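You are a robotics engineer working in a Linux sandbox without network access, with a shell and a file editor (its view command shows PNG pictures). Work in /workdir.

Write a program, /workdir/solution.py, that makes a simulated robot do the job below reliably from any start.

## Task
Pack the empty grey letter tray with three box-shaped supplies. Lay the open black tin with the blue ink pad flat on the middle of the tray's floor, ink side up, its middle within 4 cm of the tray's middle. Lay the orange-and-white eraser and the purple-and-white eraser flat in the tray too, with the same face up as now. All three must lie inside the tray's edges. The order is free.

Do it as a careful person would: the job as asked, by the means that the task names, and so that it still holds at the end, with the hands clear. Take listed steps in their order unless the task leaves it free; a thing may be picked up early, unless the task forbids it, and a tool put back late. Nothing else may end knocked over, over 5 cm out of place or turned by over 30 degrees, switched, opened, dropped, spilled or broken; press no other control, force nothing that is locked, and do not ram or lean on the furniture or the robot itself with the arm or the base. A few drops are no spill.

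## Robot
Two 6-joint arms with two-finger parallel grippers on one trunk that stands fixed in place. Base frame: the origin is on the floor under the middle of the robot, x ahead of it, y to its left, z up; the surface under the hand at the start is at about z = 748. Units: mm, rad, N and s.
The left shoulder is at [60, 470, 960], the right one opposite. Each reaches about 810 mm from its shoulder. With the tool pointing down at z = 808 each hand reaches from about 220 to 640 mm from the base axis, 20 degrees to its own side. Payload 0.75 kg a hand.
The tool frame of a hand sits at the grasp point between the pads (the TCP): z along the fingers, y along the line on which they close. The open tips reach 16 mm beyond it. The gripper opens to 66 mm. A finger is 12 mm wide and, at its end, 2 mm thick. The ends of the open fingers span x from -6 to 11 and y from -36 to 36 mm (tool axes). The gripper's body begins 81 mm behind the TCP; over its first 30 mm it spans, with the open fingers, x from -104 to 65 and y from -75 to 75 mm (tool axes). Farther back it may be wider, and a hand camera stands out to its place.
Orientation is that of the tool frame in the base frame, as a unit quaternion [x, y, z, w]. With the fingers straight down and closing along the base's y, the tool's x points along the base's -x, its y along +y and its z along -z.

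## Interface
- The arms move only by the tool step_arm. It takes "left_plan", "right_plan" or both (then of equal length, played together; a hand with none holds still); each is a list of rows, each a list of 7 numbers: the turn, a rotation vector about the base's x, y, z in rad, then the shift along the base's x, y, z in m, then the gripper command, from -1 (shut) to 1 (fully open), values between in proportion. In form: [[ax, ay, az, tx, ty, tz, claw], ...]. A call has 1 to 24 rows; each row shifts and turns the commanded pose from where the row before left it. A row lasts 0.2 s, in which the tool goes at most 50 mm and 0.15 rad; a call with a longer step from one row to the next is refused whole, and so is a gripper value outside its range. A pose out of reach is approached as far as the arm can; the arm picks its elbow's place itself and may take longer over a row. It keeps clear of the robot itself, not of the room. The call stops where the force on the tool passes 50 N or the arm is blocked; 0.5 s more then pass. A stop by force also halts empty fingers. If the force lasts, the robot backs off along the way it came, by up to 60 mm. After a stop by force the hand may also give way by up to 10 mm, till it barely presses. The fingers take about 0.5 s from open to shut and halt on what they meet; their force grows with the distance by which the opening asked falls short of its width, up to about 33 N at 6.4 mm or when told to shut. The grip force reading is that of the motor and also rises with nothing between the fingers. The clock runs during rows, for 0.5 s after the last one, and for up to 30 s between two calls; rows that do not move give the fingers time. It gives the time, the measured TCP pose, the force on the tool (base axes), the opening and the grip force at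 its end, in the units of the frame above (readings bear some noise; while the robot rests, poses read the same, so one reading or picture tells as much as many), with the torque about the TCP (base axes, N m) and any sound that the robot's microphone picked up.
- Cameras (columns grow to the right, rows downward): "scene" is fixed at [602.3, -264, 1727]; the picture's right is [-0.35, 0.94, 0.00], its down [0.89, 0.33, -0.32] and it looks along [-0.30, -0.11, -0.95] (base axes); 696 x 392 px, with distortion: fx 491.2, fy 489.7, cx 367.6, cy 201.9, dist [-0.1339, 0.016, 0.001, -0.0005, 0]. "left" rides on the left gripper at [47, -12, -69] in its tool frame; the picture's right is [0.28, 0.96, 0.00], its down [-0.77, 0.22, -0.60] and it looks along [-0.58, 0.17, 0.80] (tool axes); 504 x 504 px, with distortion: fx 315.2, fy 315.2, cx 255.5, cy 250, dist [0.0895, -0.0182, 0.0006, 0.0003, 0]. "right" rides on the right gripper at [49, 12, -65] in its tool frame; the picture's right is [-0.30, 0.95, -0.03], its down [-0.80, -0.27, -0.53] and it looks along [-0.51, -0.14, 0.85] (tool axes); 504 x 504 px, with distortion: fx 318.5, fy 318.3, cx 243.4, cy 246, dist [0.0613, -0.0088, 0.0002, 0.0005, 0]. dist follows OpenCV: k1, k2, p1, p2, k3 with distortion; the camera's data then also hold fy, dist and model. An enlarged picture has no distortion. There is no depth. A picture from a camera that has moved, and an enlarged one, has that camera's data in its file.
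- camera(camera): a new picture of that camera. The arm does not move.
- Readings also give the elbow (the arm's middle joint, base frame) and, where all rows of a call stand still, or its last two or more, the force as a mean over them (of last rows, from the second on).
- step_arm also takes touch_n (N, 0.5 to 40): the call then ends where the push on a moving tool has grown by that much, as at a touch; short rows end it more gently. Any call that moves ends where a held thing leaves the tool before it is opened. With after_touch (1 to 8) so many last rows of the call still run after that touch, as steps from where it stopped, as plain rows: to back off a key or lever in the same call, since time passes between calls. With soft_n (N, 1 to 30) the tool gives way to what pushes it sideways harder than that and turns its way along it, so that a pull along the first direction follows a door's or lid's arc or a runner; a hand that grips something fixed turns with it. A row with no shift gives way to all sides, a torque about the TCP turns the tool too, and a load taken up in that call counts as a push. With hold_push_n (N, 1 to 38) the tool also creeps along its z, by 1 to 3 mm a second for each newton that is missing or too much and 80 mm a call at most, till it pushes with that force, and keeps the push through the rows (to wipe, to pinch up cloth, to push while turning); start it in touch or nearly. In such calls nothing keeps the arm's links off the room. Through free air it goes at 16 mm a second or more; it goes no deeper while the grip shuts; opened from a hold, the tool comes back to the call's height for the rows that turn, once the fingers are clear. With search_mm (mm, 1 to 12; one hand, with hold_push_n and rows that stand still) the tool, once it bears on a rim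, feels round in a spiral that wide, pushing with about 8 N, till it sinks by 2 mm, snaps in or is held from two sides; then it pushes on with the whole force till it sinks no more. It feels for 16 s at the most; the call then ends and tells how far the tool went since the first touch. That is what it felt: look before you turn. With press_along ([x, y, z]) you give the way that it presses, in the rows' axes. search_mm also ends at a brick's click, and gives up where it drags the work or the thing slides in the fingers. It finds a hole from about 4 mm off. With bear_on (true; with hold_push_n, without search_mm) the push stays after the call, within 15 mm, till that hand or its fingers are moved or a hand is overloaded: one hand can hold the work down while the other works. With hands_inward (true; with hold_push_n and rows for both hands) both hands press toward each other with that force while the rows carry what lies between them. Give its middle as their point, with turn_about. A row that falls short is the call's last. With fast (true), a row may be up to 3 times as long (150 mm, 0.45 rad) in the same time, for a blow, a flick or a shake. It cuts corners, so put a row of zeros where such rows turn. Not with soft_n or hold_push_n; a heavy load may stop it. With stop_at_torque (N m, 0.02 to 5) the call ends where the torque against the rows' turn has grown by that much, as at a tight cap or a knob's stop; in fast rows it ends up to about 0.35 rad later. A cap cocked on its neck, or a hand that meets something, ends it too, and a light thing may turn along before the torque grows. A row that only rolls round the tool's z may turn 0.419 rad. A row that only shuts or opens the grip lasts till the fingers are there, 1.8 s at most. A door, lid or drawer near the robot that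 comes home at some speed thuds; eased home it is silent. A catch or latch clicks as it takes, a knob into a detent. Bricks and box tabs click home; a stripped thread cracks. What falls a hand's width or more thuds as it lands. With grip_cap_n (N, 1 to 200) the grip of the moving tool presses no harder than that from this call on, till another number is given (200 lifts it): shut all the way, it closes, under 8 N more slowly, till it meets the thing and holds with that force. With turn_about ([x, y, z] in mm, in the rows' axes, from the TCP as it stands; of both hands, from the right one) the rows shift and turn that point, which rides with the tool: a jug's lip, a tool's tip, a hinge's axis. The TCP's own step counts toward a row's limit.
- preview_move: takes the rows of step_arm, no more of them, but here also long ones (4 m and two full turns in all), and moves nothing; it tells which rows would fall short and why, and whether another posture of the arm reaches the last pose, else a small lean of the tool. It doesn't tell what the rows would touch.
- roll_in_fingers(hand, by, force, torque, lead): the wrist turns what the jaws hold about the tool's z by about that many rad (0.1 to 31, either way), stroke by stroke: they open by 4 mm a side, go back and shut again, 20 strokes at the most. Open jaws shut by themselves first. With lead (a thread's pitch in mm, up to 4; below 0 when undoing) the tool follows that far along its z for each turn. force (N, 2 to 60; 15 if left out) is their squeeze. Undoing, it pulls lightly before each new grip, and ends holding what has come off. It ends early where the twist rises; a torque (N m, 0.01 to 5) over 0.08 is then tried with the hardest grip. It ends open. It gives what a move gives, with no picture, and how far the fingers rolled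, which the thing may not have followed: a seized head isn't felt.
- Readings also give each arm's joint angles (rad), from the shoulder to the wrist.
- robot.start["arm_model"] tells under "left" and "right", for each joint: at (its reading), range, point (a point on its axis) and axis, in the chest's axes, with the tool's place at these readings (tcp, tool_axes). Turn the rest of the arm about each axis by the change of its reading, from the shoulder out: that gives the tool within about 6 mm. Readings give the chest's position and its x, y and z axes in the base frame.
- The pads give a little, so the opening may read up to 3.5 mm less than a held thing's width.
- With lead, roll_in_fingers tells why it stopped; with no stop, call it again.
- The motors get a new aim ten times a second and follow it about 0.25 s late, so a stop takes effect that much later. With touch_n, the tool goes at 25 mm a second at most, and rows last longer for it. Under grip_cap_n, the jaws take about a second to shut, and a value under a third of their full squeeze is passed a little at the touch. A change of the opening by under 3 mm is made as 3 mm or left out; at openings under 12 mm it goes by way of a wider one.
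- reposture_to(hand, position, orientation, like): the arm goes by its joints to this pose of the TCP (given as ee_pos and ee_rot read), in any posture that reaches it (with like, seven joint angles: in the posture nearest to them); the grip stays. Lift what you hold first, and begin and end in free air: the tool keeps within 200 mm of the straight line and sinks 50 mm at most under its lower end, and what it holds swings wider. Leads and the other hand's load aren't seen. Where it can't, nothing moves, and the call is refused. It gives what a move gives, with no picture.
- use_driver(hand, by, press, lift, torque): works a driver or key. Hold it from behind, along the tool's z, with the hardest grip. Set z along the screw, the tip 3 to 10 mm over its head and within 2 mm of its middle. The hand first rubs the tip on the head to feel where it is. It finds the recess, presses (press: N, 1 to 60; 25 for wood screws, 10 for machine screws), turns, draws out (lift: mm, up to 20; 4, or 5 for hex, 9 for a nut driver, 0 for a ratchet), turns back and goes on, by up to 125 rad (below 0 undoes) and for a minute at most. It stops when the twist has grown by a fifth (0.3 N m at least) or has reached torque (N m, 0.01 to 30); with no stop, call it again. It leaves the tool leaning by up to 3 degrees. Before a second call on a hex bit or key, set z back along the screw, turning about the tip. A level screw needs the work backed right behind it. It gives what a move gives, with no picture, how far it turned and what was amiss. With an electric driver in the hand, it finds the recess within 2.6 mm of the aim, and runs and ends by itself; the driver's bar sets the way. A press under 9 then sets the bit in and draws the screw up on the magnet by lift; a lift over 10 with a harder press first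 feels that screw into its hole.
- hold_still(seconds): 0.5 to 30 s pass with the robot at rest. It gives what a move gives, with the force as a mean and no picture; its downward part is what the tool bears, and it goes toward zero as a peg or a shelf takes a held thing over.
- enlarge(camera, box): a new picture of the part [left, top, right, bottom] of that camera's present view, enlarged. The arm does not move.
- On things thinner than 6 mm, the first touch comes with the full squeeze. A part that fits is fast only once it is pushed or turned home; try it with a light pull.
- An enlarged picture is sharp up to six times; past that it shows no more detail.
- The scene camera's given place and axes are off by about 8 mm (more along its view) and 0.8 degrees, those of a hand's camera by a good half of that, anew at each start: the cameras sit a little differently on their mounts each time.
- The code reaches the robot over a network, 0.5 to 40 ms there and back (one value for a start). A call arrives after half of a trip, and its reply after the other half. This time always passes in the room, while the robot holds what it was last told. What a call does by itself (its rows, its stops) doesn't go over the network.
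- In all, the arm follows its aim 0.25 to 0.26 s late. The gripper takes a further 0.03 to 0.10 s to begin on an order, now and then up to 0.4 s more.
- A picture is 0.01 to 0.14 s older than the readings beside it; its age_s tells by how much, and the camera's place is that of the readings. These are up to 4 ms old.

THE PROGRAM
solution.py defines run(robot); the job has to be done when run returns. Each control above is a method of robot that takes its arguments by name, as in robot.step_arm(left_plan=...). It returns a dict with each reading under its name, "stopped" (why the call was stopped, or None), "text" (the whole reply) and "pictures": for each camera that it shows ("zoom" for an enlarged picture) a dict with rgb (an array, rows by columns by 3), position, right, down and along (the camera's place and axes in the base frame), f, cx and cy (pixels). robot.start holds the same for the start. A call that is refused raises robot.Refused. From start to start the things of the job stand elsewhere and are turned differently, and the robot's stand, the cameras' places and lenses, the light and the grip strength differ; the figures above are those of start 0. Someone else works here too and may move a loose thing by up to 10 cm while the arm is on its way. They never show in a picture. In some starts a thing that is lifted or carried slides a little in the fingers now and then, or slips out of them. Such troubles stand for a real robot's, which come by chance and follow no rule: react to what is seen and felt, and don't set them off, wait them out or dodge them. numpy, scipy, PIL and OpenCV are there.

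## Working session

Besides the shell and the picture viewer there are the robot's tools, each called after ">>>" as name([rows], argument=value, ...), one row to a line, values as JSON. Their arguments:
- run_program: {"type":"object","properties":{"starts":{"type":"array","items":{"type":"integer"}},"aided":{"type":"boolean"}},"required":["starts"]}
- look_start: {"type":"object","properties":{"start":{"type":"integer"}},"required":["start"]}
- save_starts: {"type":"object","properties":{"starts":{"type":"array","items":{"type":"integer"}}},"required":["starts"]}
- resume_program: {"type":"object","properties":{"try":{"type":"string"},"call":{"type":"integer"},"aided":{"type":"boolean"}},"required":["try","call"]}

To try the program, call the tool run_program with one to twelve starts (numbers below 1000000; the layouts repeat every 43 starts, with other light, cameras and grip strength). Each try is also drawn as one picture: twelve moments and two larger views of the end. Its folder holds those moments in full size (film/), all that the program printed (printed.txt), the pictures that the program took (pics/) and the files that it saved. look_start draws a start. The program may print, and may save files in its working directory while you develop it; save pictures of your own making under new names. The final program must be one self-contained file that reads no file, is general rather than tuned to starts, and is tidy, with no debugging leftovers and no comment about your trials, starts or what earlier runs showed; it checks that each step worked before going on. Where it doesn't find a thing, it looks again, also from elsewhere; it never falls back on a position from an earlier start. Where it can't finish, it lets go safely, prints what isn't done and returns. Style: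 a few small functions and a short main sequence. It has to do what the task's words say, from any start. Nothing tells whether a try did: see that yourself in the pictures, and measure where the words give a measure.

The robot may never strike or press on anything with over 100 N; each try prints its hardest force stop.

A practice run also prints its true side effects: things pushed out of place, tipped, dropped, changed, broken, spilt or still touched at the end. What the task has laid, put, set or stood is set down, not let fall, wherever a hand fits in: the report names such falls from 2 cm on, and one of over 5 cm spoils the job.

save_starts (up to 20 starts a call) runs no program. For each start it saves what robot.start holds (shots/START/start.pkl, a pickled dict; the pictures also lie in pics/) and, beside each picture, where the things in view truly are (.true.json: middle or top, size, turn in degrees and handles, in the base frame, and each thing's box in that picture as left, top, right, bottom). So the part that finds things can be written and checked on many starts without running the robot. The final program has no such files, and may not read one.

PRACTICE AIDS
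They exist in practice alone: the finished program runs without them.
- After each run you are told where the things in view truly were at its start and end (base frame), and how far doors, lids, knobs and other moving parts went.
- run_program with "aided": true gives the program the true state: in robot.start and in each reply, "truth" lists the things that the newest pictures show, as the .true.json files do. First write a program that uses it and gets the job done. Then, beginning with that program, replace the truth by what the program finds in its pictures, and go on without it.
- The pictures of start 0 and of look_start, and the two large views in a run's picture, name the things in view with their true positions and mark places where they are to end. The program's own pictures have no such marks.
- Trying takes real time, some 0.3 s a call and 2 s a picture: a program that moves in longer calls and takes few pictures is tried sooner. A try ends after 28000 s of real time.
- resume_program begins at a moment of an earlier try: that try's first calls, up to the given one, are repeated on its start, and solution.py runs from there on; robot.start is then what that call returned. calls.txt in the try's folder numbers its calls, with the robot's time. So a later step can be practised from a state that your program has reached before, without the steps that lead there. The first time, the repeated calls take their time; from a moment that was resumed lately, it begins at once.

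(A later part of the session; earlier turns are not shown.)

```bash
cd /workdir && cat parts/b_arm.py parts/c_plan.py
```

```text
# ---------------------------------------------------------------- the arms

UPPER_ARM, FOREARM, HAND_LENGTH = 306.0, 300.0, 216.0
TIP = np.array([4.0, 0, 16])        # the point between the fingertips, in the tool frame
FULLY_OPEN = 66.0
STAND = (np.zeros(4), np.array([178.0, 660.0]), 835.0)      # place, half sizes and top of the robot's own plate


class Retry(Exception):
    """A step did not work; look again and start afresh."""


def tool_turn(pose):
    return Rotation.from_euler("ZXY", np.stack([pose[..., 3], pose[..., 5], np.pi - pose[..., 4]], -1))


def tool_axis(pose):
    return tool_turn(pose).apply([0, 0, 1])


def finger_points(opening, side, backs):
    """Points on a tapered finger's edges, in tool axes from between the fingertips."""
    return np.array([[x * min(5 + 0.39 * back, 31), side * (opening / 2 + y * min(3 + 0.38 * back, 28)), -back]
                     for back in backs for x in (-1, 1) for y in (0, 1)])


def hand_points(poses, opening):
    """Points on the hand's outside, for each pose: fingers, then rail and cameras."""
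    fingers = [finger_points(opening, side, (0, 16, 32, 48, 62, 76))[1::2] for side in (-1, 1)]
    body = [[x, side * y, -back] for side in (-1, 1)
            for x, y, back in ((35, 77, 97), (-35, 77, 97), (62, 24, 76), (-104, 28, 97), (-125, 28, 135))]
    local = np.vstack(fingers + [body])
    return poses[:, None, :3] + local @ tool_turn(poses).as_matrix().transpose(0, 2, 1)


def mount_error(pic, opening):
    """How far a hand's camera sits from its given place, by where it shows the dark fingertips,
    and their contrast. All in tool axes."""
    edges, outwards = [], []
    for side in (-1, 1):
        tip = np.array([[x * wide, side * (opening / 2 + y * thick), -back]
                        for back, wide, thick in ((0, 4.7, 1.4), (18, 8.3, 9.7)) for x in (-1, 1) for y in (0, 1)])
        hull = tip[cv2.convexHull(project(pic, tip).astype(np.float32), returnPoints=False)[:, 0]]
        for a, b in zip(hull, np.roll(hull, -1, 0)):
            if max(a[2], b[2]) == 0:
                normal = np.cross(b - a, a - pic["position"])
                edges += [*np.linspace(a, b, int(np.linalg.norm(b - a) / 2) + 1)]
                outwards += [normal / np.linalg.norm(normal)] * (len(edges) - len(outwards))
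    image, error = log_image(pic), np.zeros(3)
    for step in (1.2, 0.3):
        errors = error + step * np.array(list(product(range(-10, 11), repeat=3)))
        inner, outer = (sample(image, pic, edges + way * (step + 0.2) * np.array(outwards) - errors[:, None])
                        for way in (-1, 1))
        contrast = np.clip(np.nan_to_num(outer - inner).mean(-1), -0.1, 0.4).mean(1)
        error = errors[contrast.argmax()]
    return error, contrast.max()


class Arm:
    def __init__(self, robot, side):
        self.robot, self.side, self.reply = robot, side, robot.start
        self.shoulder = np.add(robot.start["arm_model"][side]["point"][1], robot.start["chest position"])
        self.opening = FULLY_OPEN
        self.aim = self.pose()
        self.mount = (np.zeros(3), 0.22)    # the best mount_error so far

    def reading(self, name):
        return np.array(self.reply[f"{self.side}_{name}"], float)

    def bearing(self, points):
        return np.arctan2(points[..., 1] - self.shoulder[1], points[..., 0] - self.shoulder[0])

    def unwound(self, poses):
        """The same poses, with the yaw counted the way that the wrist can turn."""
        bearing = self.to_polar(poses)[..., 0]
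        return np.concatenate([poses[..., :3], (bearing + wrapped(poses[..., 3] - bearing))[..., None], poses[..., 4:]], -1)

    def pose(self):
        turn = Rotation.from_quat(self.reading("ee_rot"))
        yaw, roll, flip = turn.as_euler("ZXY")
        return self.unwound(np.r_[self.reading("ee_pos") + turn.apply(TIP), yaw, wrapped(np.pi - flip), roll])

    def to_polar(self, poses):
        """Poses with the wrist's bearing and distance from the shoulder in place of x and y."""
        wrist = poses[..., :3] - HAND_LENGTH * tool_axis(poses)
        return np.concatenate([np.stack([self.bearing(wrist), apart(wrist, self.shoulder)], -1), poses[..., 2:]], -1)

    def from_polar(self, polar):
        wrist = self.shoulder[:2] + turned([1, 0], polar[..., 0]) * polar[..., 1:2]
        return np.concatenate([wrist + HAND_LENGTH * tool_axis(polar)[..., :2], polar[..., 2:]], -1)

    def strain(self, poses):
        """How awkward each pose is for the joints; infinite where it can't be held safely."""
        wrist = poses[:, :3] - HAND_LENGTH * tool_axis(poses) - self.shoulder
        radius, reach = np.hypot(wrist[:, 0], wrist[:, 1]), np.linalg.norm(wrist, axis=1)
        dip = np.arccos(np.clip((reach ** 2 + FOREARM ** 2 - UPPER_ARM ** 2) / (2 * reach * FOREARM), -1, 1))
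        forearm = Rotation.from_euler("ZY", np.c_[np.arctan2(wrist[:, 1], wrist[:, 0]), dip - np.arctan2(wrist[:, 2], radius)])
        m = (forearm.inv() * tool_turn(poses)).as_matrix()
        twist, bend, spin = np.arctan2(m[:, 1, 2], -m[:, 2, 2]), np.arccos(m[:, 0, 2]), np.arctan2(m[:, 0, 1], -m[:, 0, 0])
        safe = (reach < 586) & (radius > 165) & (bend > 0.28) & (bend < 2.0) & (abs(twist) < 1.2) & (abs(spin) < 2.75)
        cost = excess(reach, 545, 20) + excess(0.55, bend, 0.2) + 0.5 * twist ** 2 + 0.03 * spin ** 4
        return np.where(safe, cost, np.inf)

    def send(self, rows):
        grip = 2 * self.opening / FULLY_OPEN - 1
        for first in range(0, len(rows), 24):
            plan = [[*map(float, row), float(grip)] for row in rows[first:first + 24]]
            self.reply = self.robot.step_arm(**{f"{self.side}_plan": plan})
            if self.reply["stopped"] or "out of reach" in self.reply["text"]:
                self.aim = self.pose()
                raise Retry(self.reply["stopped"] or "a pose was out of reach")

    def move(self, goal, pace=1.0):
        """Go to a pose, easing in and out; the wrist swings round the shoulder."""
        ends = self.to_polar(np.array([self.aim, goal]))
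        for count in range(1, 200):
            share = np.linspace(0, 1, count + 1)[:, None]
            path = self.from_polar(ends[0] + share * share * (3 - 2 * share) * (ends[1] - ends[0]))
            turns = (tool_turn(path[1:]) * tool_turn(path[:-1]).inv()).as_rotvec()
            shifts = np.diff(path[:, :3] - tool_turn(path).apply(TIP), axis=0)
            if max(np.linalg.norm(shifts, axis=1).max() / 46, np.linalg.norm(turns, axis=1).max() / 0.145) <= pace:
                break
        self.send(np.c_[turns, shifts / 1000])
        self.aim = np.array(goal, float)

    def grip(self, opening):
        self.opening = opening
        self.send(np.zeros((1, 6)))

    def rise_to(self, z, pace=0.6):
        """Rise till the readings show that height: going up, the joints trail far behind."""
        for _ in range(3):
            short = z - self.pose()[2]
            if short < 5:
                break
            self.move(self.aim + UP * short, pace)

    def line_up(self, goal):
        """Make up for what the readings show the hand to lie beside the goal, sinking a little."""
        self.move(np.r_[self.aim[:2] + goal[:2] - self.pose()[:2], self.aim[2] - 3, goal[3:]], 0.4)

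    def touch_down(self, goal, slack):
        """Lower over the goal till the hand bears lightly on something, within slack of its height."""
        self.move(self.aim + UP * min(goal[2] + slack - self.aim[2], 0), 0.4)
        lags, pushes = [], []
        while self.pose()[2] > goal[2] - slack - 8:
            lags.append(self.pose()[2] - self.aim[2])
            pushes.append(self.reading("ft_force")[2])
            stall, push = lags[-1] - min(lags[-4:]), pushes[-1] - min(pushes[-4:])
            if stall > 4 or (stall > 1.5 and push > 9) or pushes[-1] > 28:
                return self.pose()[2] - goal[2]
            drift = np.clip(0.4 * (goal[:2] - self.pose()[:2]), -1.5, 1.5) * (stall < 1.5)
            self.move(self.aim + np.r_[drift, -2.5, 0, 0, 0])
        raise Retry("nothing was felt under the hand")

    def ease_off(self, till=lambda: False):
        """Take the pressure off what the hand bears on, a little at a time."""
        resting = self.pose()[2]
        for _ in range(10):
            if till() or self.pose()[2] > resting + 1.2:
                break
            self.move(self.aim + UP * 3)

    def swing(self, goal):
        """With the hand high and the arm drawn in, turn to a bearing and attitude (a polar pose)."""
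        for polar in (self.to_polar(self.aim), goal):
            tucked = self.from_polar(np.r_[polar[0], 270, DESK_GUESS + 210, polar[3], 0, 0])
            if not np.allclose(tucked, self.aim, atol=0.02):
                self.move(tucked)

    def park(self):
        aside = 0.6 * np.sign(self.shoulder[1])
        self.swing(np.array([aside, 0, 0, aside, 0, 0]))
        if np.linalg.norm((self.pose() - self.aim)[:3]) > 9:      # a stopped move leaves the aim uncertain
            self.aim = self.pose()

    def look(self):
        """A picture from the hand's camera, with its place corrected and the fingers marked as hiding it."""
        pic = self.robot.camera(camera=self.side)["pictures"][self.side]
        pose, opening = self.pose(), self.reading("gripper_width")
        in_tool = unturned(pic, tool_turn(pose), pose[:3])
        self.mount = max(self.mount, mount_error(in_tool, opening), key=lambda mount: mount[1])
        mask = np.zeros(pic["rgb"].shape[:2], np.uint8)
        for side in (-1, 1):
            pixels = project(in_tool, finger_points(opening, side, (0, 30, 60)) - self.mount[0])
            foot = [[pixels[-2:, 0].mean(), len(mask)], [(1 + side) * pic["cx"], len(mask)]]
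            cv2.fillConvexPoly(mask, cv2.convexHull(np.vstack([pixels, foot]).astype(np.int32)), 1)
        return {**pic, "position": pic["position"] + tool_turn(pose).apply(self.mount[0]),
                "hidden": cv2.dilate(mask, np.ones((13, 13))) > 0}


# ---------------------------------------------------------------- what is known of the desk

HOVER = 108.0       # fingertip height over the desk at which a held thing clears the tray's rim
RELEASE = 38.0      # opening at which a thing is let go
TOO_COSTLY = 90.0   # a plan of this cost leaves too little room


class World:
    def __init__(self, robot):
        self.robot = robot
        self.arms = [Arm(robot, "left"), Arm(robot, "right")]
        self.desk, self.desk_felt = DESK_GUESS, False
        self.offset = np.zeros(2)           # what the scene camera's positions are off by
        self.overview = self.tray = None
        self.places = dict.fromkeys(THINGS)
        self.sighting = None                # thing, its place by the scene camera, its place by a hand's
        self.first_places = {}
        self.mishap = False                 # whether anything has escaped from the fingers
        self.lettered = {}                  # whether each eraser showed its printed face before that
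        self.set_down, self.unsettled, self.upside_down = set(), set(), set()
        self.failed = []                    # grasp poses that did not work

    def scene(self, around=None, radius=130):
        """A scene picture, or an enlarged one round a place."""
        if around is None:
            pic = self.overview = self.robot.camera(camera="scene")["pictures"]["scene"]
        else:
            pic = self.overview
            point, size = around[:3] - [*self.offset, 0], np.array(pic["rgb"].shape[1::-1])
            half = size * min(pic["f"] * radius / ((point - pic["position"]) @ pic["along"]) / size[1], 0.5)
            middle = np.clip(project(pic, point), half, size - half)
            box = [int(v) for v in (*(middle - half), *(middle + half))]
            pic = self.robot.enlarge(camera="scene", box=box)["pictures"]["zoom"]
        return {**pic, "position": pic["position"] + [*self.offset, 0]}

    def shift(self, by):
        self.offset += by
        for place in (self.tray, *self.places.values(), *self.first_places.values()):
            if place is not None:
                place[:2] += by

    def level(self, desk):
        """The first thing that is taken from the desk tells its height."""
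        if not self.desk_felt:
            self.desk, self.desk_felt, self.tray[2] = desk, True, desk

    def locate_tray(self):
        rough, _ = find_tray(self.scene(), self.desk)
        return refine_tray(self.scene(rough, 250), rough)

    def survey(self):
        """Move the arms aside and find the tray and the things with the scene camera."""
        for arm in self.arms:
            arm.park()
        tray, fit = self.locate_tray()
        if fit < 0.4:
            raise Retry("the tray was not found")
        self.tray = tray
        for thing in THINGS:
            self.places[thing], (rough, _) = None, find_thing(self.overview, thing, self.desk)
            if rough is not None:
                self.note(self.scene(rough), thing, self.floor(rough))
        self.reconcile()

    def note(self, pic, thing, z):
        """Take from a close picture where a thing lies and which face is up."""
        place, fit = find_thing(pic, thing, z)
        if fit > 0.35:
            self.places[thing] = place
            self.first_places.setdefault(thing, place.copy())
            self.upside_down.discard(thing)
            lettered = thing is TIN or lettering(pic, thing, place) > 0.06
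            if thing not in self.lettered or (lettered and not self.mishap):
                self.lettered[thing] = lettered
            if self.mishap and lettered != self.lettered[thing]:
                self.upside_down.add(thing)
                self.set_down.discard(thing)

    def reconcile(self):
        """A thing that a hand saw elsewhere, though it has not moved, shows the scene camera's error."""
        if self.sighting:
            thing, by_scene, by_hand = self.sighting
            now, self.sighting = self.places[thing], None
            if now is not None and apart(now, by_scene) < 8:
                self.shift(to_base(by_hand, thing.patch[:2]) - to_base(now, thing.patch[:2]))

    def in_tray(self, place):
        return outside(self.tray, TRAY_HALF, place) < 0

    def floor(self, place):
        return self.desk + FLOOR_HEIGHT * self.in_tray(place)

    def wall_gap(self, thing):
        place = self.places[thing]
        beyond = outside(self.tray, FLOOR_HALF, to_base(place, spread(thing.half)))
        return -beyond.max() if self.in_tray(place) else beyond.min()

    def is_packed(self, thing):
        place = self.places[thing]
        if place is None or thing not in self.set_down or not self.in_tray(place) or self.wall_gap(thing) < 0:
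            return False
        points = to_base(place, spread(thing.half))
        return apart(place, self.tray) < 27 if thing is TIN else all(
            outside(there, other.half, points).min() > -3 for other, there in self.others(thing))

    def others(self, thing):
        return [(other, place) for other, place in self.places.items() if other is not thing and place is not None]

    def crowding(self, points, thing, in_tray):
        """Cost of each set of points for coming near the tray's walls, the stand or another thing."""
        blocks = [(*STAND, 1), (self.tray, FLOOR_HALF if in_tray else TRAY_HALF, self.desk + TRAY_HEIGHT, -1 if in_tray else 1)]
        blocks += [(place, other.half, place[2] + other.height, 1) for other, place in self.others(thing)]
        cost = 0
        for place, half, top, sign in blocks:
            beside, above = sign * outside(place, half, points), points[..., 2] - top
            gap = np.hypot(np.maximum(beside, 0), np.maximum(above, 0)) + np.minimum(np.maximum(beside, above), 0)
            cost = cost + excess(-gap.min(1), -24, 7) + excess(-gap.min(1), 3, 2)
        return cost

    def exposure(self, points):
        """Cost of each set of points for reaching out beyond the things, where furniture may stand."""
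        known = [*to_base(self.tray, corners(TRAY_HALF)), *(arm.shoulder[:2] for arm in self.arms),
                 *(place[:2] for _, place in [*self.others(None), *self.first_places.items()])]
        ways = turned([1, 0], np.radians(np.arange(-75, 76, 15))).T
        beyond = ((points[..., :2] @ ways).max(1) - (known @ ways).max(0)).max(1)
        return excess(beyond, 75, 20)


# ---------------------------------------------------------------- planning

@dataclass
class Plan:
    arm: Arm
    grasp: np.ndarray       # the fingertips' pose in the thing's own frame
    opening: float
    manner: object          # as_it_lay, rolled_over or end_over_end: the poses, in the target's frame, that lay it


def as_it_lay(grasp):
    """A lifted thing squares up with the pads, so that the grasp's skew and roll are gone."""
    yaw = np.pi / 2 * np.rint(grasp[3] / (np.pi / 2))
    return np.array([[*grasp[:2], grasp[2] - 12 * abs(np.sin(grasp[5])), yaw, grasp[4], 0]])


def rolled_over(grasp):
    """An eraser that has fallen on its side is set down leaning past its balance."""
    return as_it_lay(grasp) + [0, 0, 6, 0, 0, 0.72]


def end_over_end(grasp):
    """An eraser that has fallen on its face is stood on its free end and leaned over, turning in the fingers."""
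    ahead = -np.sign(grasp[0] * np.cos(grasp[3]))
    length, upright = 31 + abs(grasp[0]), grasp[4] - ahead * np.pi / 2
    return np.array([[31 - length * np.cos(slope), 0, length * np.sin(slope), np.pi * (ahead > 0), share * upright, 0]
                     for slope, share in ((1.57, 1), (0.9, 0.85), (0.5, 0.6), (0.03, 0.3))])


def grasp_choices(thing, manner):
    """Rows of a grasp (a pose in the thing's frame), the fingers' opening and a cost."""
    pitches = np.radians([-30, -24, -16, -8, 0, 8, 16, 22, 28, 34, 40])
    rows = []
    if thing is TIN:        # wider than the gripper opens: pinch the rim of its lid, best near the hinge
        rims = [(x, y, np.pi / 2, (y - 28) / 8) for x in (-54, 54) for y in (28, 40, 52)] + [(0, 71, 0, 25)]
        for (x, y, yaw, cost), flip, pitch in product(rims, (0, np.pi), pitches):
            rows.append([x, y, 3, yaw + flip, pitch, 0, 40, cost + (pitch / 0.3) ** 2])
    elif manner is end_over_end:
        for along, flip, pitch in product((-20, 20), (0, np.pi), pitches):
            lean = -pitch * np.sign(along * np.cos(flip))
            rows.append([along, 0, 0, flip, pitch, 0, 44, ((lean - 0.52) / 0.15) ** 4])
    else:
        for along, flip, skew, pitch, roll, opening in product(
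                (-16, -4, 16), (0, np.pi), np.arange(-2, 3) * 0.22, pitches, np.arange(-3, 4) * 0.11, (38, 52)):
            cost = (along / 14) ** 2 + (skew / 0.15) ** 2 + (pitch / 0.3) ** 2 + (roll / 0.1) ** 2 + (52 - opening) / 8
            rows.append([along, 0, opening / 2 * abs(np.sin(roll)), flip + skew, pitch, roll, opening, cost])
    rows = np.array(rows)
    rows[:, 2] += 5 * abs(np.sin(rows[:, 4]))
    return rows


def placed(place, local):
    """Poses or places given in the frame of a place, in the base frame."""
    xy = to_base(place, local[..., :2])
    rest = np.broadcast_to(local[..., 4:], xy.shape[:-1] + local[..., 4:].shape[-1:])
    return np.concatenate([xy, place[..., 2:4] + local[..., 2:4], rest], -1)


def pose_cost(world, arm, thing, poses, opening, in_tray):
    cost = np.maximum(arm.strain(poses), arm.strain(poses + UP * (HOVER + 15)))
    able = np.isfinite(cost)
    if able.any():
        points = hand_points(poses[able], opening)
        too_low = excess(world.desk + 30, points[:, -10:, 2].min(1), 5)
        cost[able] += world.crowding(points, thing, in_tray) + world.exposure(points) + too_low
    return cost


def tray_targets(world, thing):
    """Places for a thing in the tray, and their costs."""
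    xs, ys = (range(-60, 61, 10), range(-100, 101, 10)) if thing is TIN else (range(-90, 91, 15), range(-135, 136, 15))
    targets = placed(world.tray, np.array(list(product(xs, ys, [FLOOR_HEIGHT], np.radians(range(0, 360, 15))))))
    off_middle = apart(targets, world.tray)
    if thing is TIN:
        cost = np.minimum((off_middle / 8) ** 2, 20 + off_middle / 10)
    else:
        cost = excess(130, off_middle, 15) * (not world.is_packed(TIN))
    spots = to_base(world.tray, corners(FLOOR_HALF - 58))
    for other, place in world.others(thing):        # leave each waiting eraser the corner nearest to its arm
        if other is not TIN and not world.is_packed(other):
            shoulder = min((arm.shoulder for arm in world.arms), key=lambda point: apart(point, place))
            cost += np.minimum(excess(55, outside(targets, thing.half, spots[apart(spots, shoulder).argmin()]), 14), 8)
    return targets, cost


def desk_targets(world):
    """Places on the desk, where there is room to turn an eraser over, and their costs."""
    targets = np.array(list(product(range(370, 620, 40), range(-600, 450, 40), [world.desk], np.radians(range(0, 360, 20)))))
    return targets, world.exposure(to_base(targets[:, None], corners((45, 45))))


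def target_choices(world, thing, manner):
    """The free places for a thing, and their costs."""
    in_tray = manner is as_it_lay and thing not in world.upside_down
    targets, cost = tray_targets(world, thing) if in_tray else desk_targets(world)
    outline = to_base(targets[:, None], spread(np.add(thing.half, 8 if in_tray else 25)))
    cost += world.crowding(at_height(outline, world.desk - 100), thing, in_tray)
    keep = cost < cost.min() + (40 if thing is TIN else 10)
    return targets[keep], cost[keep]


def best_target(world, thing, arm, laying, start, targets, costs):
    """The cost of the best target for a thing that is laid by these poses, and the same poses at that target."""
    steps = np.array([arm.unwound(placed(targets, pose)) for pose in laying])
    costs = costs + np.max([pose_cost(world, arm, thing, poses, RELEASE, world.in_tray(targets[0])) for poses in steps], 0)
    costs += 0.4 * abs(steps[0, :, 3] - start[3]) + apart(steps[0], start) / 150
    return costs.min(), steps[:, costs.argmin()]


def make_plan(world, thing, manner):
    """The arm and grasp that leave the most room to spare, in taking a thing and in laying it, or None."""
    place, choices = world.places[thing], grasp_choices(thing, manner)
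    picks = []
    for arm, opening in product(world.arms, np.unique(choices[:, 6])):
        rows = choices[choices[:, 6] == opening]
        poses = arm.unwound(placed(place, rows[:, :6]))
        costs = rows[:, 7] + pose_cost(world, arm, thing, poses, opening, world.in_tray(place))
        for bad in world.failed:
            costs += 3 * np.exp(-(apart(poses, bad) / 25) ** 2 - (wrapped(poses[:, 3:] - bad[3:]) ** 2).sum(1) / 0.05)
        picks += [(cost, arm, row, pose) for cost, row, pose in zip(costs, rows, poses)]
    targets, costs = target_choices(world, thing, manner)
    best, least = None, TOO_COSTLY if manner is as_it_lay else 10 if world.in_tray(place) else 25
    for cost, arm, row, pose in sorted(picks, key=lambda pick: pick[0])[:100]:
        hopeful = cost + costs < least
        if not hopeful.any():
            break
        total, _ = best_target(world, thing, arm, manner(row[:6]), pose, targets[hopeful], cost + costs[hopeful])
        if total < least:
            best, least = Plan(arm, row[:6], row[6], manner), total
    return best


def plan_drag(world, thing):
    """The arm, and its poses at the start and end of a stroke that draws a thing away from the tray's wall."""
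    place, tray = world.places[thing], world.tray
    core = to_base(tray, np.clip(turned(place[:2] - tray[:2], -tray[3]), 90 - TRAY_HALF, TRAY_HALF - 90))
    away = (tray[:2] - place[:2]) if world.in_tray(place) else (place[:2] - core)
    marks = place[:2] + np.outer((25, 95) if thing is TIN else (0, 35), away / np.linalg.norm(away))
    turns = np.radians(list(product(range(0, 360, 20), range(-16, 33, 8), [0])))
    strokes = []
    for arm in world.arms:
        start, end = (arm.unwound(np.c_[[[*mark, world.floor(place) + 10]] * len(turns), turns]) for mark in marks)
        costs = sum(pose_cost(world, arm, thing, poses, 0, world.in_tray(place)) for poses in (start, end))
        strokes += zip(costs + (turns[:, 1] / 0.3) ** 2, [arm] * len(turns), start, end)
    cost, *stroke = min(strokes, key=lambda entry: entry[0])
    if cost > TOO_COSTLY:
        raise Retry("it can't be drawn away from the wall")
    return stroke
```

```bash
cd /workdir && cat parts/d_job.py parts/z_dev.py ed.py
```

```text
# ---------------------------------------------------------------- the steps

def confirm(world, arm, thing, doubt):
    """Correct the known places by the hand's camera; a large difference calls for a new survey."""
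    expected = world.places[thing]
    place, fit = match_tilted(arm.look(), thing, expected, (doubt, doubt, 9, 0.13))
    if fit < 0.5:
        raise Retry("it is not under the hand")
    if apart(place, expected) > 22 or abs(wrapped(place[3] - expected[3])) > 0.3:
        world.sighting = (thing, expected, place)
        raise Retry("it is not where it was expected")
    world.shift(place[:2] - expected[:2])
    expected[2:] = max(expected[2], place[2]), place[3]


def search(world, thing):
    """Look for a thing with the hands' cameras, from several sides."""
    for bearing, radius in ((0.5, 270), (0.95, 300), (0.0, 270), (0.9, 480)):
        for arm in world.arms:
            inward = -bearing * np.sign(arm.shoulder[1])
            view = np.array([inward, radius, DESK_GUESS + 210, inward, 0, 0])
            arm.swing(view)
            arm.move(arm.from_polar(view))
            world.note(arm.look(), thing, world.desk)
            arm.park()
            if world.places[thing] is not None:
                return
    raise Retry("it was not found")


def approach(world, thing, plan):
    """Bring the open fingers down round the thing, looking at it on the way."""
    arm = plan.arm

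    def over(height):
        pose = arm.unwound(placed(world.places[thing], plan.grasp))
        return pose if height is None else pose + UP * (world.desk + height - pose[2])

    views = np.array([over(HOVER + 10)] * 4)        # a leaning hand sees the thing from farther back
    views[:, :2] -= np.array([[140], [100], [60], [0]]) * tool_axis(views)[:, :2]
    view = views[np.argmin(arm.strain(views) / 4 + world.exposure(hand_points(views, FULLY_OPEN)) + np.arange(4))]
    arm.swing(arm.to_polar(view))
    arm.move(view)
    world.failed.append(over(None))
    confirm(world, arm, thing, 66)
    arm.move(over(HOVER))
    arm.opening = plan.opening
    arm.move(over(thing.height + 30), 0.5)
    for _ in range(3):
        confirm(world, arm, thing, 30)
        goal = over(None)
        arm.line_up(goal)
        world.places[thing][2] += arm.touch_down(goal, 14)
        seen, fit = match_tilted(arm.look(), thing, world.places[thing], (24, 24, 9, 0.13))
        along = turned((goal - arm.pose())[:2], -goal[3])[0]
        across = turned((placed(seen, plan.grasp) - arm.pose())[:2], -goal[3])[1]
        if fit > 0.4 and abs(along) < 9 and abs(across) < 9:
            return
        arm.rise_to(goal[2] + thing.height + 28)
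    raise Retry("the fingers did not come down round it")


def holds(arm, thing):
    least, most = (0.8, 4) if thing is TIN else (7, 30)
    return least < arm.reading("gripper_width") < most


def check_held(arm, thing):
    if not holds(arm, thing):
        raise Retry("it is not in the fingers")


def lift(world, thing, plan):
    """Shut the fingers and raise the thing above the tray's rim."""
    arm, place = plan.arm, world.places[thing]
    along = turned([1, 0], plan.grasp[3])
    plan.grasp[:2] += along * (along @ (turned(arm.pose()[:2] - place[:2], -place[3]) - plan.grasp[:2]))
    sink = (plan.opening - 22) * abs(np.sin(plan.grasp[5]))     # shutting lifts a rolled hand's lower finger
    arm.move(arm.aim + UP * (3 - sink))
    arm.grip(0)
    arm.ease_off(till=lambda: holds(arm, thing))
    check_held(arm, thing)
    world.failed.pop()
    world.level(place[2])
    under_stand = STAND[1][0] + 25 - to_base(place, corners(thing.half))[:, 0].min()
    if under_stand > 0:
        arm.ease_off()
        arm.move(arm.aim + [under_stand, 0, 0, 0, 0, 0], 0.3)
    arm.rise_to(world.desk + HOVER - 6)
    check_held(arm, thing)


def carry(world, thing, plan):
    """Carry the thing over its target, making sure that the tray still stands there; give the poses that lay it."""
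    arm = plan.arm
    for _ in range(3):
        choices = target_choices(world, thing, plan.manner)
        cost, poses = best_target(world, thing, arm, plan.manner(plan.grasp), arm.aim, *choices)
        if cost > TOO_COSTLY:
            raise Retry("no free place is within reach")
        arm.move(poses[0] + UP * (HOVER - 8), 0.8)
        check_held(arm, thing)
        tray, fit = world.locate_tray()
        if fit < 0.55 or apart(tray, world.tray) < 15:
            return poses
        world.tray = tray
    raise Retry("the tray does not stand still")


def lay(arm, thing, poses):
    """Lower the thing till it rests, take it through the further poses and let go."""
    arm.move(poses[0] + UP * 32, 0.5)
    arm.line_up(poses[0])
    arm.touch_down(poses[0], 10)
    for pose in poses[1:]:
        arm.line_up(pose)
        arm.line_up(pose)
        arm.touch_down(pose, 25)
    check_held(arm, thing)
    arm.ease_off()
    rolled = poses[-1, 5] != 0
    arm.grip(24 if rolled else RELEASE)
    if rolled:      # draw the lower finger out from under it
        arm.move(arm.aim - np.r_[60 * tool_axis(arm.aim)[:2], 0, 0, 0, 0], 0.2)


def put_back(world, thing, plan):
    poses = plan.arm.unwound(placed(world.places[thing], as_it_lay(plan.grasp)))
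    plan.arm.rise_to(world.desk + HOVER)
    plan.arm.move(poses[0] + UP * HOVER, 0.6)
    lay(plan.arm, thing, poses)


def withdraw(world, arm):
    """Open the fingers and rise clear."""
    for _ in range(3):
        try:
            if arm.opening == 0:
                arm.grip(min(arm.reading("gripper_width") + 20, FULLY_OPEN))
            arm.rise_to(world.desk + HOVER)
            arm.opening = FULLY_OPEN
            return
        except Retry as trouble:
            print(f"withdrawing the {arm.side} hand: {trouble}")


def transfer(world, thing, plan):
    arm = plan.arm
    try:
        approach(world, thing, plan)
        lift(world, thing, plan)
        if thing is not TIN and arm.reading("gripper_width") < 16:
            plan.manner = rolled_over
        lay(arm, thing, carry(world, thing, plan))
    except Retry:
        world.mishap |= arm.opening == 0
        if arm.opening == 0 and holds(arm, thing):
            put_back(world, thing, plan)
        raise
    finally:
        withdraw(world, arm)


def drag(world, thing):
    """Draw a thing that may lean on the tray's wall away from it, with the shut fingertips."""
    arm, start, end = plan_drag(world, thing)
    slack = 55 if thing is TIN else 20
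    try:
        arm.swing(arm.to_polar(start))
        arm.opening = 3
        arm.move(start + UP * (HOVER + 20))
        arm.move(start + UP * (slack + 20), 0.5)
        arm.line_up(start)
        raised = arm.touch_down(start, slack)
        arm.move(arm.aim + end - start - UP * max(raised - 3, 0), 0.25)
    finally:
        withdraw(world, arm)


def pack(world, thing):
    if world.places[thing] is None:
        search(world, thing)
    world.set_down.discard(thing)
    if thing in world.unsettled and world.wall_gap(thing) < (20 if thing is TIN else 8):
        world.unsettled.discard(thing)
        return drag(world, thing)
    world.unsettled.add(thing)
    plan = thing in world.upside_down and make_plan(world, thing, end_over_end) or make_plan(world, thing, as_it_lay)
    if plan is None:
        raise Retry("no safe grasp is within reach")
    transfer(world, thing, plan)
    world.unsettled.discard(thing)
    if plan.manner is as_it_lay:
        world.set_down.add(thing)


def run(robot):
    world, tries = World(robot), dict.fromkeys(THINGS, 0)
    for _ in range(32):
        try:
            world.survey()
            waiting = [thing for thing in THINGS if not world.is_packed(thing) and tries[thing] < 10]
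            if not waiting:
                break
            tries[waiting[0]] += 1
            print(f"packing the {waiting[0].name}")
            pack(world, waiting[0])
        except (Retry, robot.Refused) as trouble:
            print(f"looking again: {trouble}")
    missing = [thing.name for thing in THINGS if not world.is_packed(thing)]
    print("not done: " + ", ".join(missing) if missing else "all three lie in the tray")


# ================= development logging
import pickle, time, builtins
np.set_printoptions(suppress=True, precision=1, linewidth=200)
SABOTAGE = False
DROPPED = 'iop'
_truth = {}
_W = {}
def _log(*a): builtins.print(f"[{_W['r'].n}]", *a, file=open('log.txt', 'a'))
def print(*a):
    _log(*a)
    if not a[0].startswith('packing'): builtins.print(f"[{_W['r'].n}]", a[0].replace('; the commanded pose is now the measured one', '').replace('looking again: ', ''))
def _note(r):
    T = [t for t in (r.get('truth') or []) if 'centre' in t]
    er = [t for t in T if t['name'] == 'eraser']
    for t in T:
        if t['name'] in ('ink pad', 'out tray'): _truth[t['name']] = t
    if len(er) == 2: _truth['orange eraser'], _truth['purple eraser'] = er
    elif er and 'orange eraser' in _truth:
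        _truth[min(('orange eraser', 'purple eraser'), key=lambda n: np.linalg.norm(np.subtract(_truth[n]['centre'], er[0]['centre'])) * (0.01 if n == _W.get('name') else 1))] = er[0]
def _t(name):
    t = _truth.get(name)
    return f"{t['centre']} y{t['yaw']} t{t['tilt']}" if t else ''
def _err(p, name):
    t = _truth.get(name)
    return '' if p is None or not t else f"err {p[:2]-t['centre'][:2]} {np.degrees(wrapped(p[3]-np.radians(t['yaw']))):.0f}deg dz {p[2]-t['foot_top_z'][0]:.0f} tilt {t['tilt']}"
class _Robot:
    def __init__(s, r): s.r = r; s.start = r.start; s.Refused = r.Refused; s.n = 0; _note(r.start)
    def __getattr__(s, k):
        def f(**a):
            r = getattr(s.r, k)(**a); s.n += 1
            if k in ('camera', 'enlarge'): _note(r)
            return r
        return f
_match = match_tilted
def match_tilted(pic, thing, guess, doubt):
    p, fit = _match(pic, thing, guess, doubt)
    _log(f"hand {thing.name} {p} fit {fit:.2f} {_err(p, thing.name)}")
    pickle.dump(dict(pic=pic, name=thing.name, guess=guess, doubt=doubt, truth=_truth.get(thing.name)), open(f"look_{_W['r'].n:03d}.pkl", 'wb'))
    return p, fit
_drag = drag
def drag(world, thing):
    print(f'DRAG {thing.name} gap {world.wall_gap(thing):.0f}'); _W['name'] = _W['report'] = thing.name; _drag(world, thing)
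_carry = carry
def carry(world, thing, plan):
    if plan.manner is not as_it_lay: print(plan.manner.__name__); _W['report'] = thing.name
    poses = _carry(world, thing, plan); _log('TARGET', poses[0, :3], np.degrees(poses[0, 3:])); return poses
_find = find_thing
def find_thing(pic, thing, z):
    p, fit = _find(pic, thing, z)
    if 'dist' not in pic: pickle.dump(dict(pic=pic, name=thing.name, z=z, p=p, tray=_W['w'].tray, truth=dict(_truth)), open(f"zoom_{_W['r'].n:03d}.pkl", 'wb'))
    if 'dist' not in pic or p is None: _log(f"scene {thing.name} {p} fit {fit:.2f} {_err(p, thing.name)}")
    return p, fit
_rt = refine_tray
def refine_tray(pic, rough):
    p, sc = _rt(pic, rough)
    _log(f"tray {p} {sc:.2f} moved {apart(p, rough):.0f} {_err(p, 'out tray')}")
    if 'tz' not in _W:
        _W['tz'] = 1
        pickle.dump(dict(pic=_W['w'].overview, zoom=pic, truth=dict(_truth)), open('tray.pkl', 'wb'))
    return p, sc
_wi = World.__init__
def _wi2(w, r):
    resumed = r.start['clock'] > 0
    r.start.setdefault('arm_model', {s: dict(point=[0, [60, y, 0]]) for s, y in (('left', 470), ('right', -470))})
    _wi(w, r); _W['w'] = w
    if DROPPED == 'flip': w.lettered = dict.fromkeys(THINGS[1:], False)
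    if resumed:
        w.lettered = dict.fromkeys(THINGS, True); w.set_down = {t for t in THINGS if t.name[0] not in DROPPED}; w.unsettled = set(THINGS) - w.set_down
        r.camera(camera='scene'); w.desk, w.desk_felt = _truth['out tray']['foot_top_z'][0] + 1, True
World.__init__ = _wi2
_plan = make_plan
def make_plan(world, thing, manner):
    t0 = time.time(); _W['name'] = thing.name; p = _plan(world, thing, manner)
    _log('NO PLAN' if p is None else f"PLAN {thing.name} {manner.__name__} {p.arm.side} at {p.grasp[:3]} ypr {np.degrees(p.grasp[3:])} open {p.opening} ({time.time()-t0:.1f}s)")
    return p
_send = Arm.send
def _s(a, rows):
    try:
        shift = np.sum(rows, 0)[3:] * 1000
        if SABOTAGE and a.opening == 0 and np.hypot(*shift[:2]) > 60 and _W['name'] not in _W.setdefault('dropped', set()):
            _W['dropped'].add(_W['name'])
            rng = np.random.default_rng(int(abs(shift[0]) * 1000))
            k = max(1, int(round(len(rows) * (rng.uniform(.3, .7) if _W['name'] == 'ink pad' else rng.uniform(.45, 1)))))
            plan = [[*map(float, r), -1.0] for r in rows[:k]] + [[*map(float, r), -.5 if _W['name'] == 'ink pad' else 0.] for r in np.vstack([rows[k:], np.zeros((1, 6))])[:1]]
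            a.reply = a.robot.step_arm(**{f"{a.side}_plan": plan})
            _send(a, np.zeros((1, 6))); a.aim = a.pose(); _W['report'] = _W['name']
            raise Retry('fake drop')
        _send(a, rows)
    finally:
        p = a.pose()
        open('moves.txt', 'a').write(f"[{_W['r'].n}] t{a.reply['clock']} {a.side[0]} n{len(rows)} d{np.sum(rows,0)[3:]*1000} -> {p[:3]} {np.degrees(p[3:])} F{a.reading('ft_force')} w{a.reading('gripper_width')}/{a.opening} g{a.reading('grip_force')} {[l for l in a.reply['text'].splitlines() if not l.startswith(('left_','right_','chest','clock','stops so')) and 'joints allow' not in l] or ''}\n")
Arm.send = _s
_td = Arm.touch_down
def _t2(a, goal, *s):
    h = _td(a, goal, *s); _log(f"touch {h:.1f} at {a.pose()[:3]} off {(a.pose()-goal)[:2]} lag {a.pose()[2]-a.aim[2]:.1f} F {a.reading('ft_force')}"); return h
Arm.touch_down = _t2
_ch = check_held
def check_held(arm, thing):
    _log(f"held? w {arm.reading('gripper_width')} g {arm.reading('grip_force')} tip {arm.pose()[:3]}"); _ch(arm, thing)
_sv = World.survey
def _sv2(w):
    _sv(w); name = _W.pop('report', None)
    if name in _truth:
        t = _truth[name]; th = [x for x in THINGS if x.name == name][0]; tray = _pl(_truth['out tray'])
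        builtins.print('  ->', name[:6], 'tilt', t['tilt'], 'gap', round(-outside(tray, FLOOR_HALF, to_base(_pl(t), corners(th.half))).max()), 'h', round(t['foot_top_z'][0] - tray[2]))
World.survey = _sv2
_pl = lambda t: np.array([*t['centre'][:2], t['foot_top_z'][0], np.radians(t['yaw'])])
_run = run
def run(robot):
    _W['r'] = _Robot(robot); _run(_W['r'])
    if _truth:
        _W['r'].camera(camera='scene')
        pl = lambda t: np.array([*t['centre'][:2], t['foot_top_z'][0], np.radians(t['yaw'])])
        tray = pl(_truth['out tray'])
        builtins.print('END off', round(apart(pl(_truth['ink pad']), tray)), [(round(-outside(tray, FLOOR_HALF, to_base(pl(t), corners(th.half))).max()), t['tilt'], round(t['foot_top_z'][0] - tray[2])) for th in THINGS for t in [_truth[th.name]]], '(wall gap, tilt, height)')
def sub(f,a,b):
    s=open(f).read(); assert s.count(a)==1,(f,a[:60],s.count(a)); open(f,'w').write(s.replace(a,b))
def cut(f,a,z,b):
    s=open(f).read(); assert s.count(a)==1,(f,a[:60],s.count(a)); i=s.index(a); j=len(s) if z is None else s.index(z,i+1); open(f,'w').write(s[:i]+b+s[j:])
A,B,C,D,Z=(f'/workdir/parts/{n}.py' for n in('a_vision','b_arm','c_plan','d_job','z_dev'))
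```

```bash
cd /workdir && ls runs | tail -30; ls runs/020_start45 | head -50; cat runs/020_start45/printed.txt; cat mv.sh; cat smoke.py
```

```text
015_start3
015_start4
015_start5
015_start6
015_start7
015_start8
015_start9
016_start11
016_start12
016_start130
016_start14
016_start15
016_start16
016_start17
016_start18
016_start19
016_start3
016_start44
016_start9
018_start50
019_start43
019_start53
020_start45
020_start46
020_start48
020_start49
020_start50
020_start52
020_start56
020_start60
calls.txt
film
film.png
log.txt
look_012.pkl
look_015.pkl
look_027.pkl
look_043.pkl
look_046.pkl
look_058.pkl
look_099.pkl
look_102.pkl
look_114.pkl
look_133.pkl
look_136.pkl
look_146.pkl
look_187.pkl
look_190.pkl
look_202.pkl
look_240.pkl
look_243.pkl
look_254.pkl
look_316.pkl
look_333.pkl
look_350.pkl
look_367.pkl
look_384.pkl
look_394.pkl
look_397.pkl
look_411.pkl
look_428.pkl
look_431.pkl
look_444.pkl
moves.txt
pics
printed.txt
solution.py
tray.pkl
zoom_007.pkl
zoom_008.pkl
zoom_009.pkl
zoom_039.pkl
zoom_040.pkl
zoom_094.pkl
zoom_095.pkl
zoom_096.pkl
zoom_127.pkl
zoom_128.pkl
zoom_129.pkl
zoom_158.pkl
[34] fake drop
  -> ink pa tilt 0 gap -183 h 12
[121] fake drop
  -> orange tilt 0 gap 5 h 4
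[152] stopped in row 6 (right hand): the held thing left the tool
[160] DRAG orange eraser gap 5
  -> orange tilt 180 gap 26 h 4
[258] end_over_end
  -> orange tilt 90 gap -154 h 0
[316] it is not under the hand
[333] it is not under the hand
[350] it is not under the hand
[367] it is not where it was expected
[384] it is not where it was expected
[418] fake drop
  -> purple tilt 0 gap -81 h 0
[479] not done: orange eraser
END off 6 [(37, 0, 4), (-154, 90, 0), (27, 0, 4)] (wall gap, tilt, height)
#!/bin/bash
awk -F'[][]' "\$2>=$2 && \$2<=$3" runs/$1/moves.txt | sed 's/  */ /g; s/\[ /[/g' | cut -c1-150
"""Runs solution.py against a crude mock robot, to catch crashes."""
import pickle,glob,os,sys,json,io,contextlib
import numpy as np
from scipy.spatial.transform import Rotation as Ro
D=pickle.load(open('/workdir/runs/016_start3/tray.pkl','rb'));src=open('/workdir/solution.py').read()
def trial(s,seed):
    G={'__name__':'__main__'};exec(compile(src,'/workdir/solution.py','exec'),G);rng=np.random.default_rng(seed)
    T=[t for t in json.load(open(f'/workdir/shots/{s}/pics/000_scene.true.json'))['things'] if 'centre' in t]
    pl=lambda t:np.array([*t['centre'][:2],t['foot_top_z'][0],np.radians(t['yaw'])])
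    P={th.name:pl(t) for th,t in zip(G['THINGS'],T)};tray=pl(T[3])
    class R:
        class Refused(Exception): pass
        def __init__(r): r.start=pickle.load(open(f'/workdir/shots/{s}/start.pkl','rb'));r.s=dict(r.start,stopped=None,text='');r.held=None
        def camera(r,camera): return dict(r.s,pictures={camera:dict(r.start['pictures'][camera])})
        def enlarge(r,camera,box): return dict(r.s,pictures={'zoom':D['zoom']})
        def step_arm(r,**a):
            side='left' if 'left_plan' in a else 'right';S=r.s=dict(r.s,stopped=None);rows=np.array(a[side+'_plan']);assert 0<len(rows)<25
            for row in rows:
                assert np.linalg.norm(row[:3])<=.15 and np.linalg.norm(row[3:6])<=.05 and abs(row[6])<=1,row
                q=Ro.from_rotvec(row[:3])*Ro.from_quat(S[side+'_ee_rot']);S[side+'_ee_rot']=q.as_quat()
                c=S[side+'c']=S.get(side+'c',np.array(S[side+'_ee_pos']))+row[3:6]*1000
                tip=c+q.apply([4,0,16]);up=max(tray[2]+4-tip[2],0);S[side+'_ee_pos']=c+[0,0,up];S[side+'_ft_force']=[0,0,up]
                w=(row[6]+1)*33;yaw=q.as_euler('ZXY')[0]
                if w>5: r.held=None
                elif r.held is None and tip[2]<tray[2]+15:
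                    n=min(P,key=lambda n:np.linalg.norm(P[n][:2]-tip[:2])-50*(n=='ink pad'));r.held=(n,G['turned'](P[n][:2]-tip[:2],-yaw),P[n][3]-yaw)
                if r.held:
                    n,o,y=r.held;P[n]=np.r_[tip[:2]+G['turned'](o,yaw),tray[2],yaw+y];w=2 if n=='ink pad' else 21
                    if seed and len(rows)>5 and rng.random()<.04: r.held=None;S['stopped']='left';S[side+'c']=S[side+'_ee_pos'];S[side+'_gripper_width']=0;break
                S[side+'_gripper_width']=w
            return S
    def once(name,fake):
        real=G[name];n=[0]
        def f(*a,**k):
            n[0]+=1
            if n[0]<3 and not seed: real(*a,**k)
            return fake(*a,**k)
        G[name]=f
    for n in('find_tray','refine_tray'): once(n,lambda *a:(tray.copy(),.9))
    for n in('find_thing','match'): once(n,lambda pic,th,*a:(P[th.name].copy(),.2 if seed and rng.random()<.05 else .9 if th in G['THINGS'] else rng.uniform(.3,1.1) if seed else .3))
    once('mount_error',lambda *a:(np.zeros(3),.3))
    if 'lettering' in G: once('lettering',lambda *a:float(not seed or rng.random()>.12))
    o=io.StringIO()
    with contextlib.redirect_stdout(o): G['run'](R())
    L=o.getvalue().splitlines();return f'{s}/{seed}: {len(L)} {L[-1]}'+('\n'+'\n'.join(L) if len(sys.argv)>1 else '')
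os.makedirs('/tmp/smoke',exist_ok=True);os.chdir('/tmp/smoke')
from multiprocessing import Pool
print(*Pool(4).starmap(trial,[(3,0),(1,1),(8,2),(12,3),(5,4),(9,5),(14,6),(0,7)] if len(sys.argv)<2 else [tuple(map(int,sys.argv[1:3]))]),sep='; ')
```

```bash
cd /workdir && for s in 46 52 56 60; do echo == $s; cat runs/020_start$s/printed.txt; done; cat tl.py tzz.py
```

```text
== 46
[12] it is not where it was expected
[42] fake drop
  -> ink pa tilt 0 gap -160 h 0
[49] DRAG ink pad gap 7
  -> ink pa tilt 0 gap -230 h 0
[170] fake drop
  -> orange tilt 0 gap -73 h 0
[252] fake drop
  -> purple tilt 0 gap -144 h 0
[332] end_over_end
  -> purple tilt 180 gap -160 h 0
[396] end_over_end
  -> purple tilt 90 gap -183 h 109
[474] end_over_end
  -> purple tilt 91 gap -271 h 108
[553] end_over_end
  -> purple tilt 0 gap -187 h 0
[652] all three lie in the tray
END off 14 [(41, 0, 4), (21, 0, 4), (28, 0, 4)] (wall gap, tilt, height)
== 52
[34] stopped in row 6 (right hand): the held thing left the tool
[67] fake drop
  -> ink pa tilt 44 gap -96 h 0
[74] DRAG ink pad gap -32
  -> ink pa tilt 38 gap -97 h 0
[121] it is not in the fingers
[128] DRAG ink pad gap -5
  -> ink pa tilt 0 gap -160 h 0
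[235] fake drop
  -> orange tilt 90 gap -18 h 3
[260] DRAG orange eraser gap -0
  -> orange tilt 90 gap -18 h 4
[312] it is not under the hand
[336] DRAG orange eraser gap 8
  -> orange tilt 90 gap -18 h 4
[388] it is not under the hand
[412] DRAG orange eraser gap 2
  -> orange tilt 90 gap -18 h 4
[466] it is not under the hand
[495] it is not under the hand
[524] it is not where it was expected
[552] it is not under the hand
[580] fake drop
  -> purple tilt 180 gap 23 h 4
[665] stopped in row 6 (left hand): the held thing left the tool
[692] end_over_end
  -> purple tilt 0 gap -136 h 0
[786] not done: orange eraser
END off 11 [(37, 0, 4), (-19, 90, 4), (54, 0, 4)] (wall gap, tilt, height)
== 56
[33] fake drop
  -> ink pa tilt 5 gap -241 h 0
[122] fake drop
  -> orange tilt 0 gap 31 h 4
[213] fake drop
  -> purple tilt 90 gap 24 h 4
[271] the fingers did not come down round it
[318] rolled_over
  -> purple tilt 0 gap -144 h 0
[403] all three lie in the tray
END off 7 [(28, 0, 4), (26, 0, 4), (30, 0, 4)] (wall gap, tilt, height)
== 60
[12] it is not where it was expected
[44] fake drop
  -> ink pa tilt 30 gap -30 h 4
[51] DRAG ink pad gap -37
  -> ink pa tilt 0 gap 25 h 4
[156] the rows must be a list of 1 to 24 entries
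[166] it is not under the hand
[176] it is not under the hand
[186] it is not under the hand
[196] it is not under the hand
[206] it is not under the hand
[216] it is not under the hand
[226] it is not under the hand
[236] it is not under the hand
[246] it is not under the hand
[280] fake drop
  -> purple tilt 90 gap 36 h 4
[292] it is not where it was expected
[303] it is not where it was expected
[365] the fingers did not come down round it
[395] rolled_over
  -> purple tilt 0 gap -156 h 0
[481] not done: orange eraser
END off 0 [(47, 0, 4), (-204, 90, 0), (37, 0, 4)] (wall gap, tilt, height)
import pickle,sys,glob,time
exec(''.join(open(f'parts/{n}.py').read() for n in('a_vision','b_arm')))
np.set_printoptions(suppress=True,precision=0,linewidth=200)
ims=[];rng=np.random.default_rng(0)
for f in sys.argv[1:]:
    d=pickle.load(open(f,'rb'))
    if isinstance(d,tuple):
        pic,name,z,hidden,exp,t=d;pic['hidden']=hidden>0;doubt=(42,42,9,.12)
        exp=np.array([*t['centre'][:2],t['foot_top_z'][0],np.radians(t['yaw'])])+rng.uniform(-1,1,4)*[30,30,8,.06]
    else: pic,name,exp,doubt,t=(d[k] for k in('pic','name','guess','doubt','truth'))
    th=[x for x in THINGS if x.name==name][0]
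    t0=time.time();p,fit=match(pic,th,[exp],doubt);dt=time.time()-t0
    im=(255*(pic['rgb']/255)**.7).astype(np.uint8)
    cv2.drawContours(im,cv2.findContours(pic['hidden'].astype(np.uint8),cv2.RETR_EXTERNAL,cv2.CHAIN_APPROX_NONE)[0],-1,(255,255,0))
    tp=np.array([*t['centre'][:2],t['foot_top_z'][0],np.radians(t['yaw'])]) if t else None
    for pl,c in((tp,(0,255,0)),(p,(255,0,0))):
        if pl is not None:
            C=to_base(pl,corners(th.half));E=np.vstack([np.linspace(C[k],C[(k+1)%4],12) for k in range(4)])
            cv2.polylines(im,[project(pic,at_height(E,pl[2]+12)).astype(np.int32)],True,c,2)
    e=f'{p[:3]-tp[:3]}' if t else ''
    cv2.putText(im,f[14:].replace('look_','')[:-4]+' '+e.replace('.','')+f' {fit:.2f}',(3,495),0,.9,(0,255,255),2)
    ims.append(cv2.resize(im,(300,300),interpolation=cv2.INTER_AREA))
print(dt)
n=5 if len(ims)>4 else len(ims)
ims+=[ims[0]*0]*(-len(ims)%n)
cv2.imwrite('/tmp/b.png',np.vstack([np.hstack(ims[i:i+n]) for i in range(0,len(ims),n)])[...,::-1])
import pickle,sys,glob,time,os
exec(''.join(open(f'parts/{n}.py').read() for n in('a_vision','b_arm')))
ims=[]
for f in sys.argv[1:]:
    d=pickle.load(open(f,'rb'));pic=d['pic'];th=[x for x in THINGS if x.name==d['name']][0]
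    p,fit=find_thing(pic,th,d['z']);im=(255*(pic['rgb']/255)**.7).astype(np.uint8)
    if p is not None: cv2.polylines(im,[project(pic,at_height(to_base(p,corners(th.half)),p[2]+12)).astype(np.int32)],True,(255,0,0),1)
    im=cv2.resize(im[:,153:543],(300,300),interpolation=cv2.INTER_AREA)
    cv2.putText(im,f[14:-4].replace('zoom_','')+f" {fit:.2f} t{d['truth'].get(d['name'],{}).get('tilt')}",(3,18),0,.6,(255,255,0),2);ims.append(im)
n=min(5,len(ims));ims+=[ims[0]*0]*(-len(ims)%n)
cv2.imwrite('/tmp/b.png',np.vstack([np.hstack(ims[i:i+n]) for i in range(0,len(ims),n)])[...,::-1])
```

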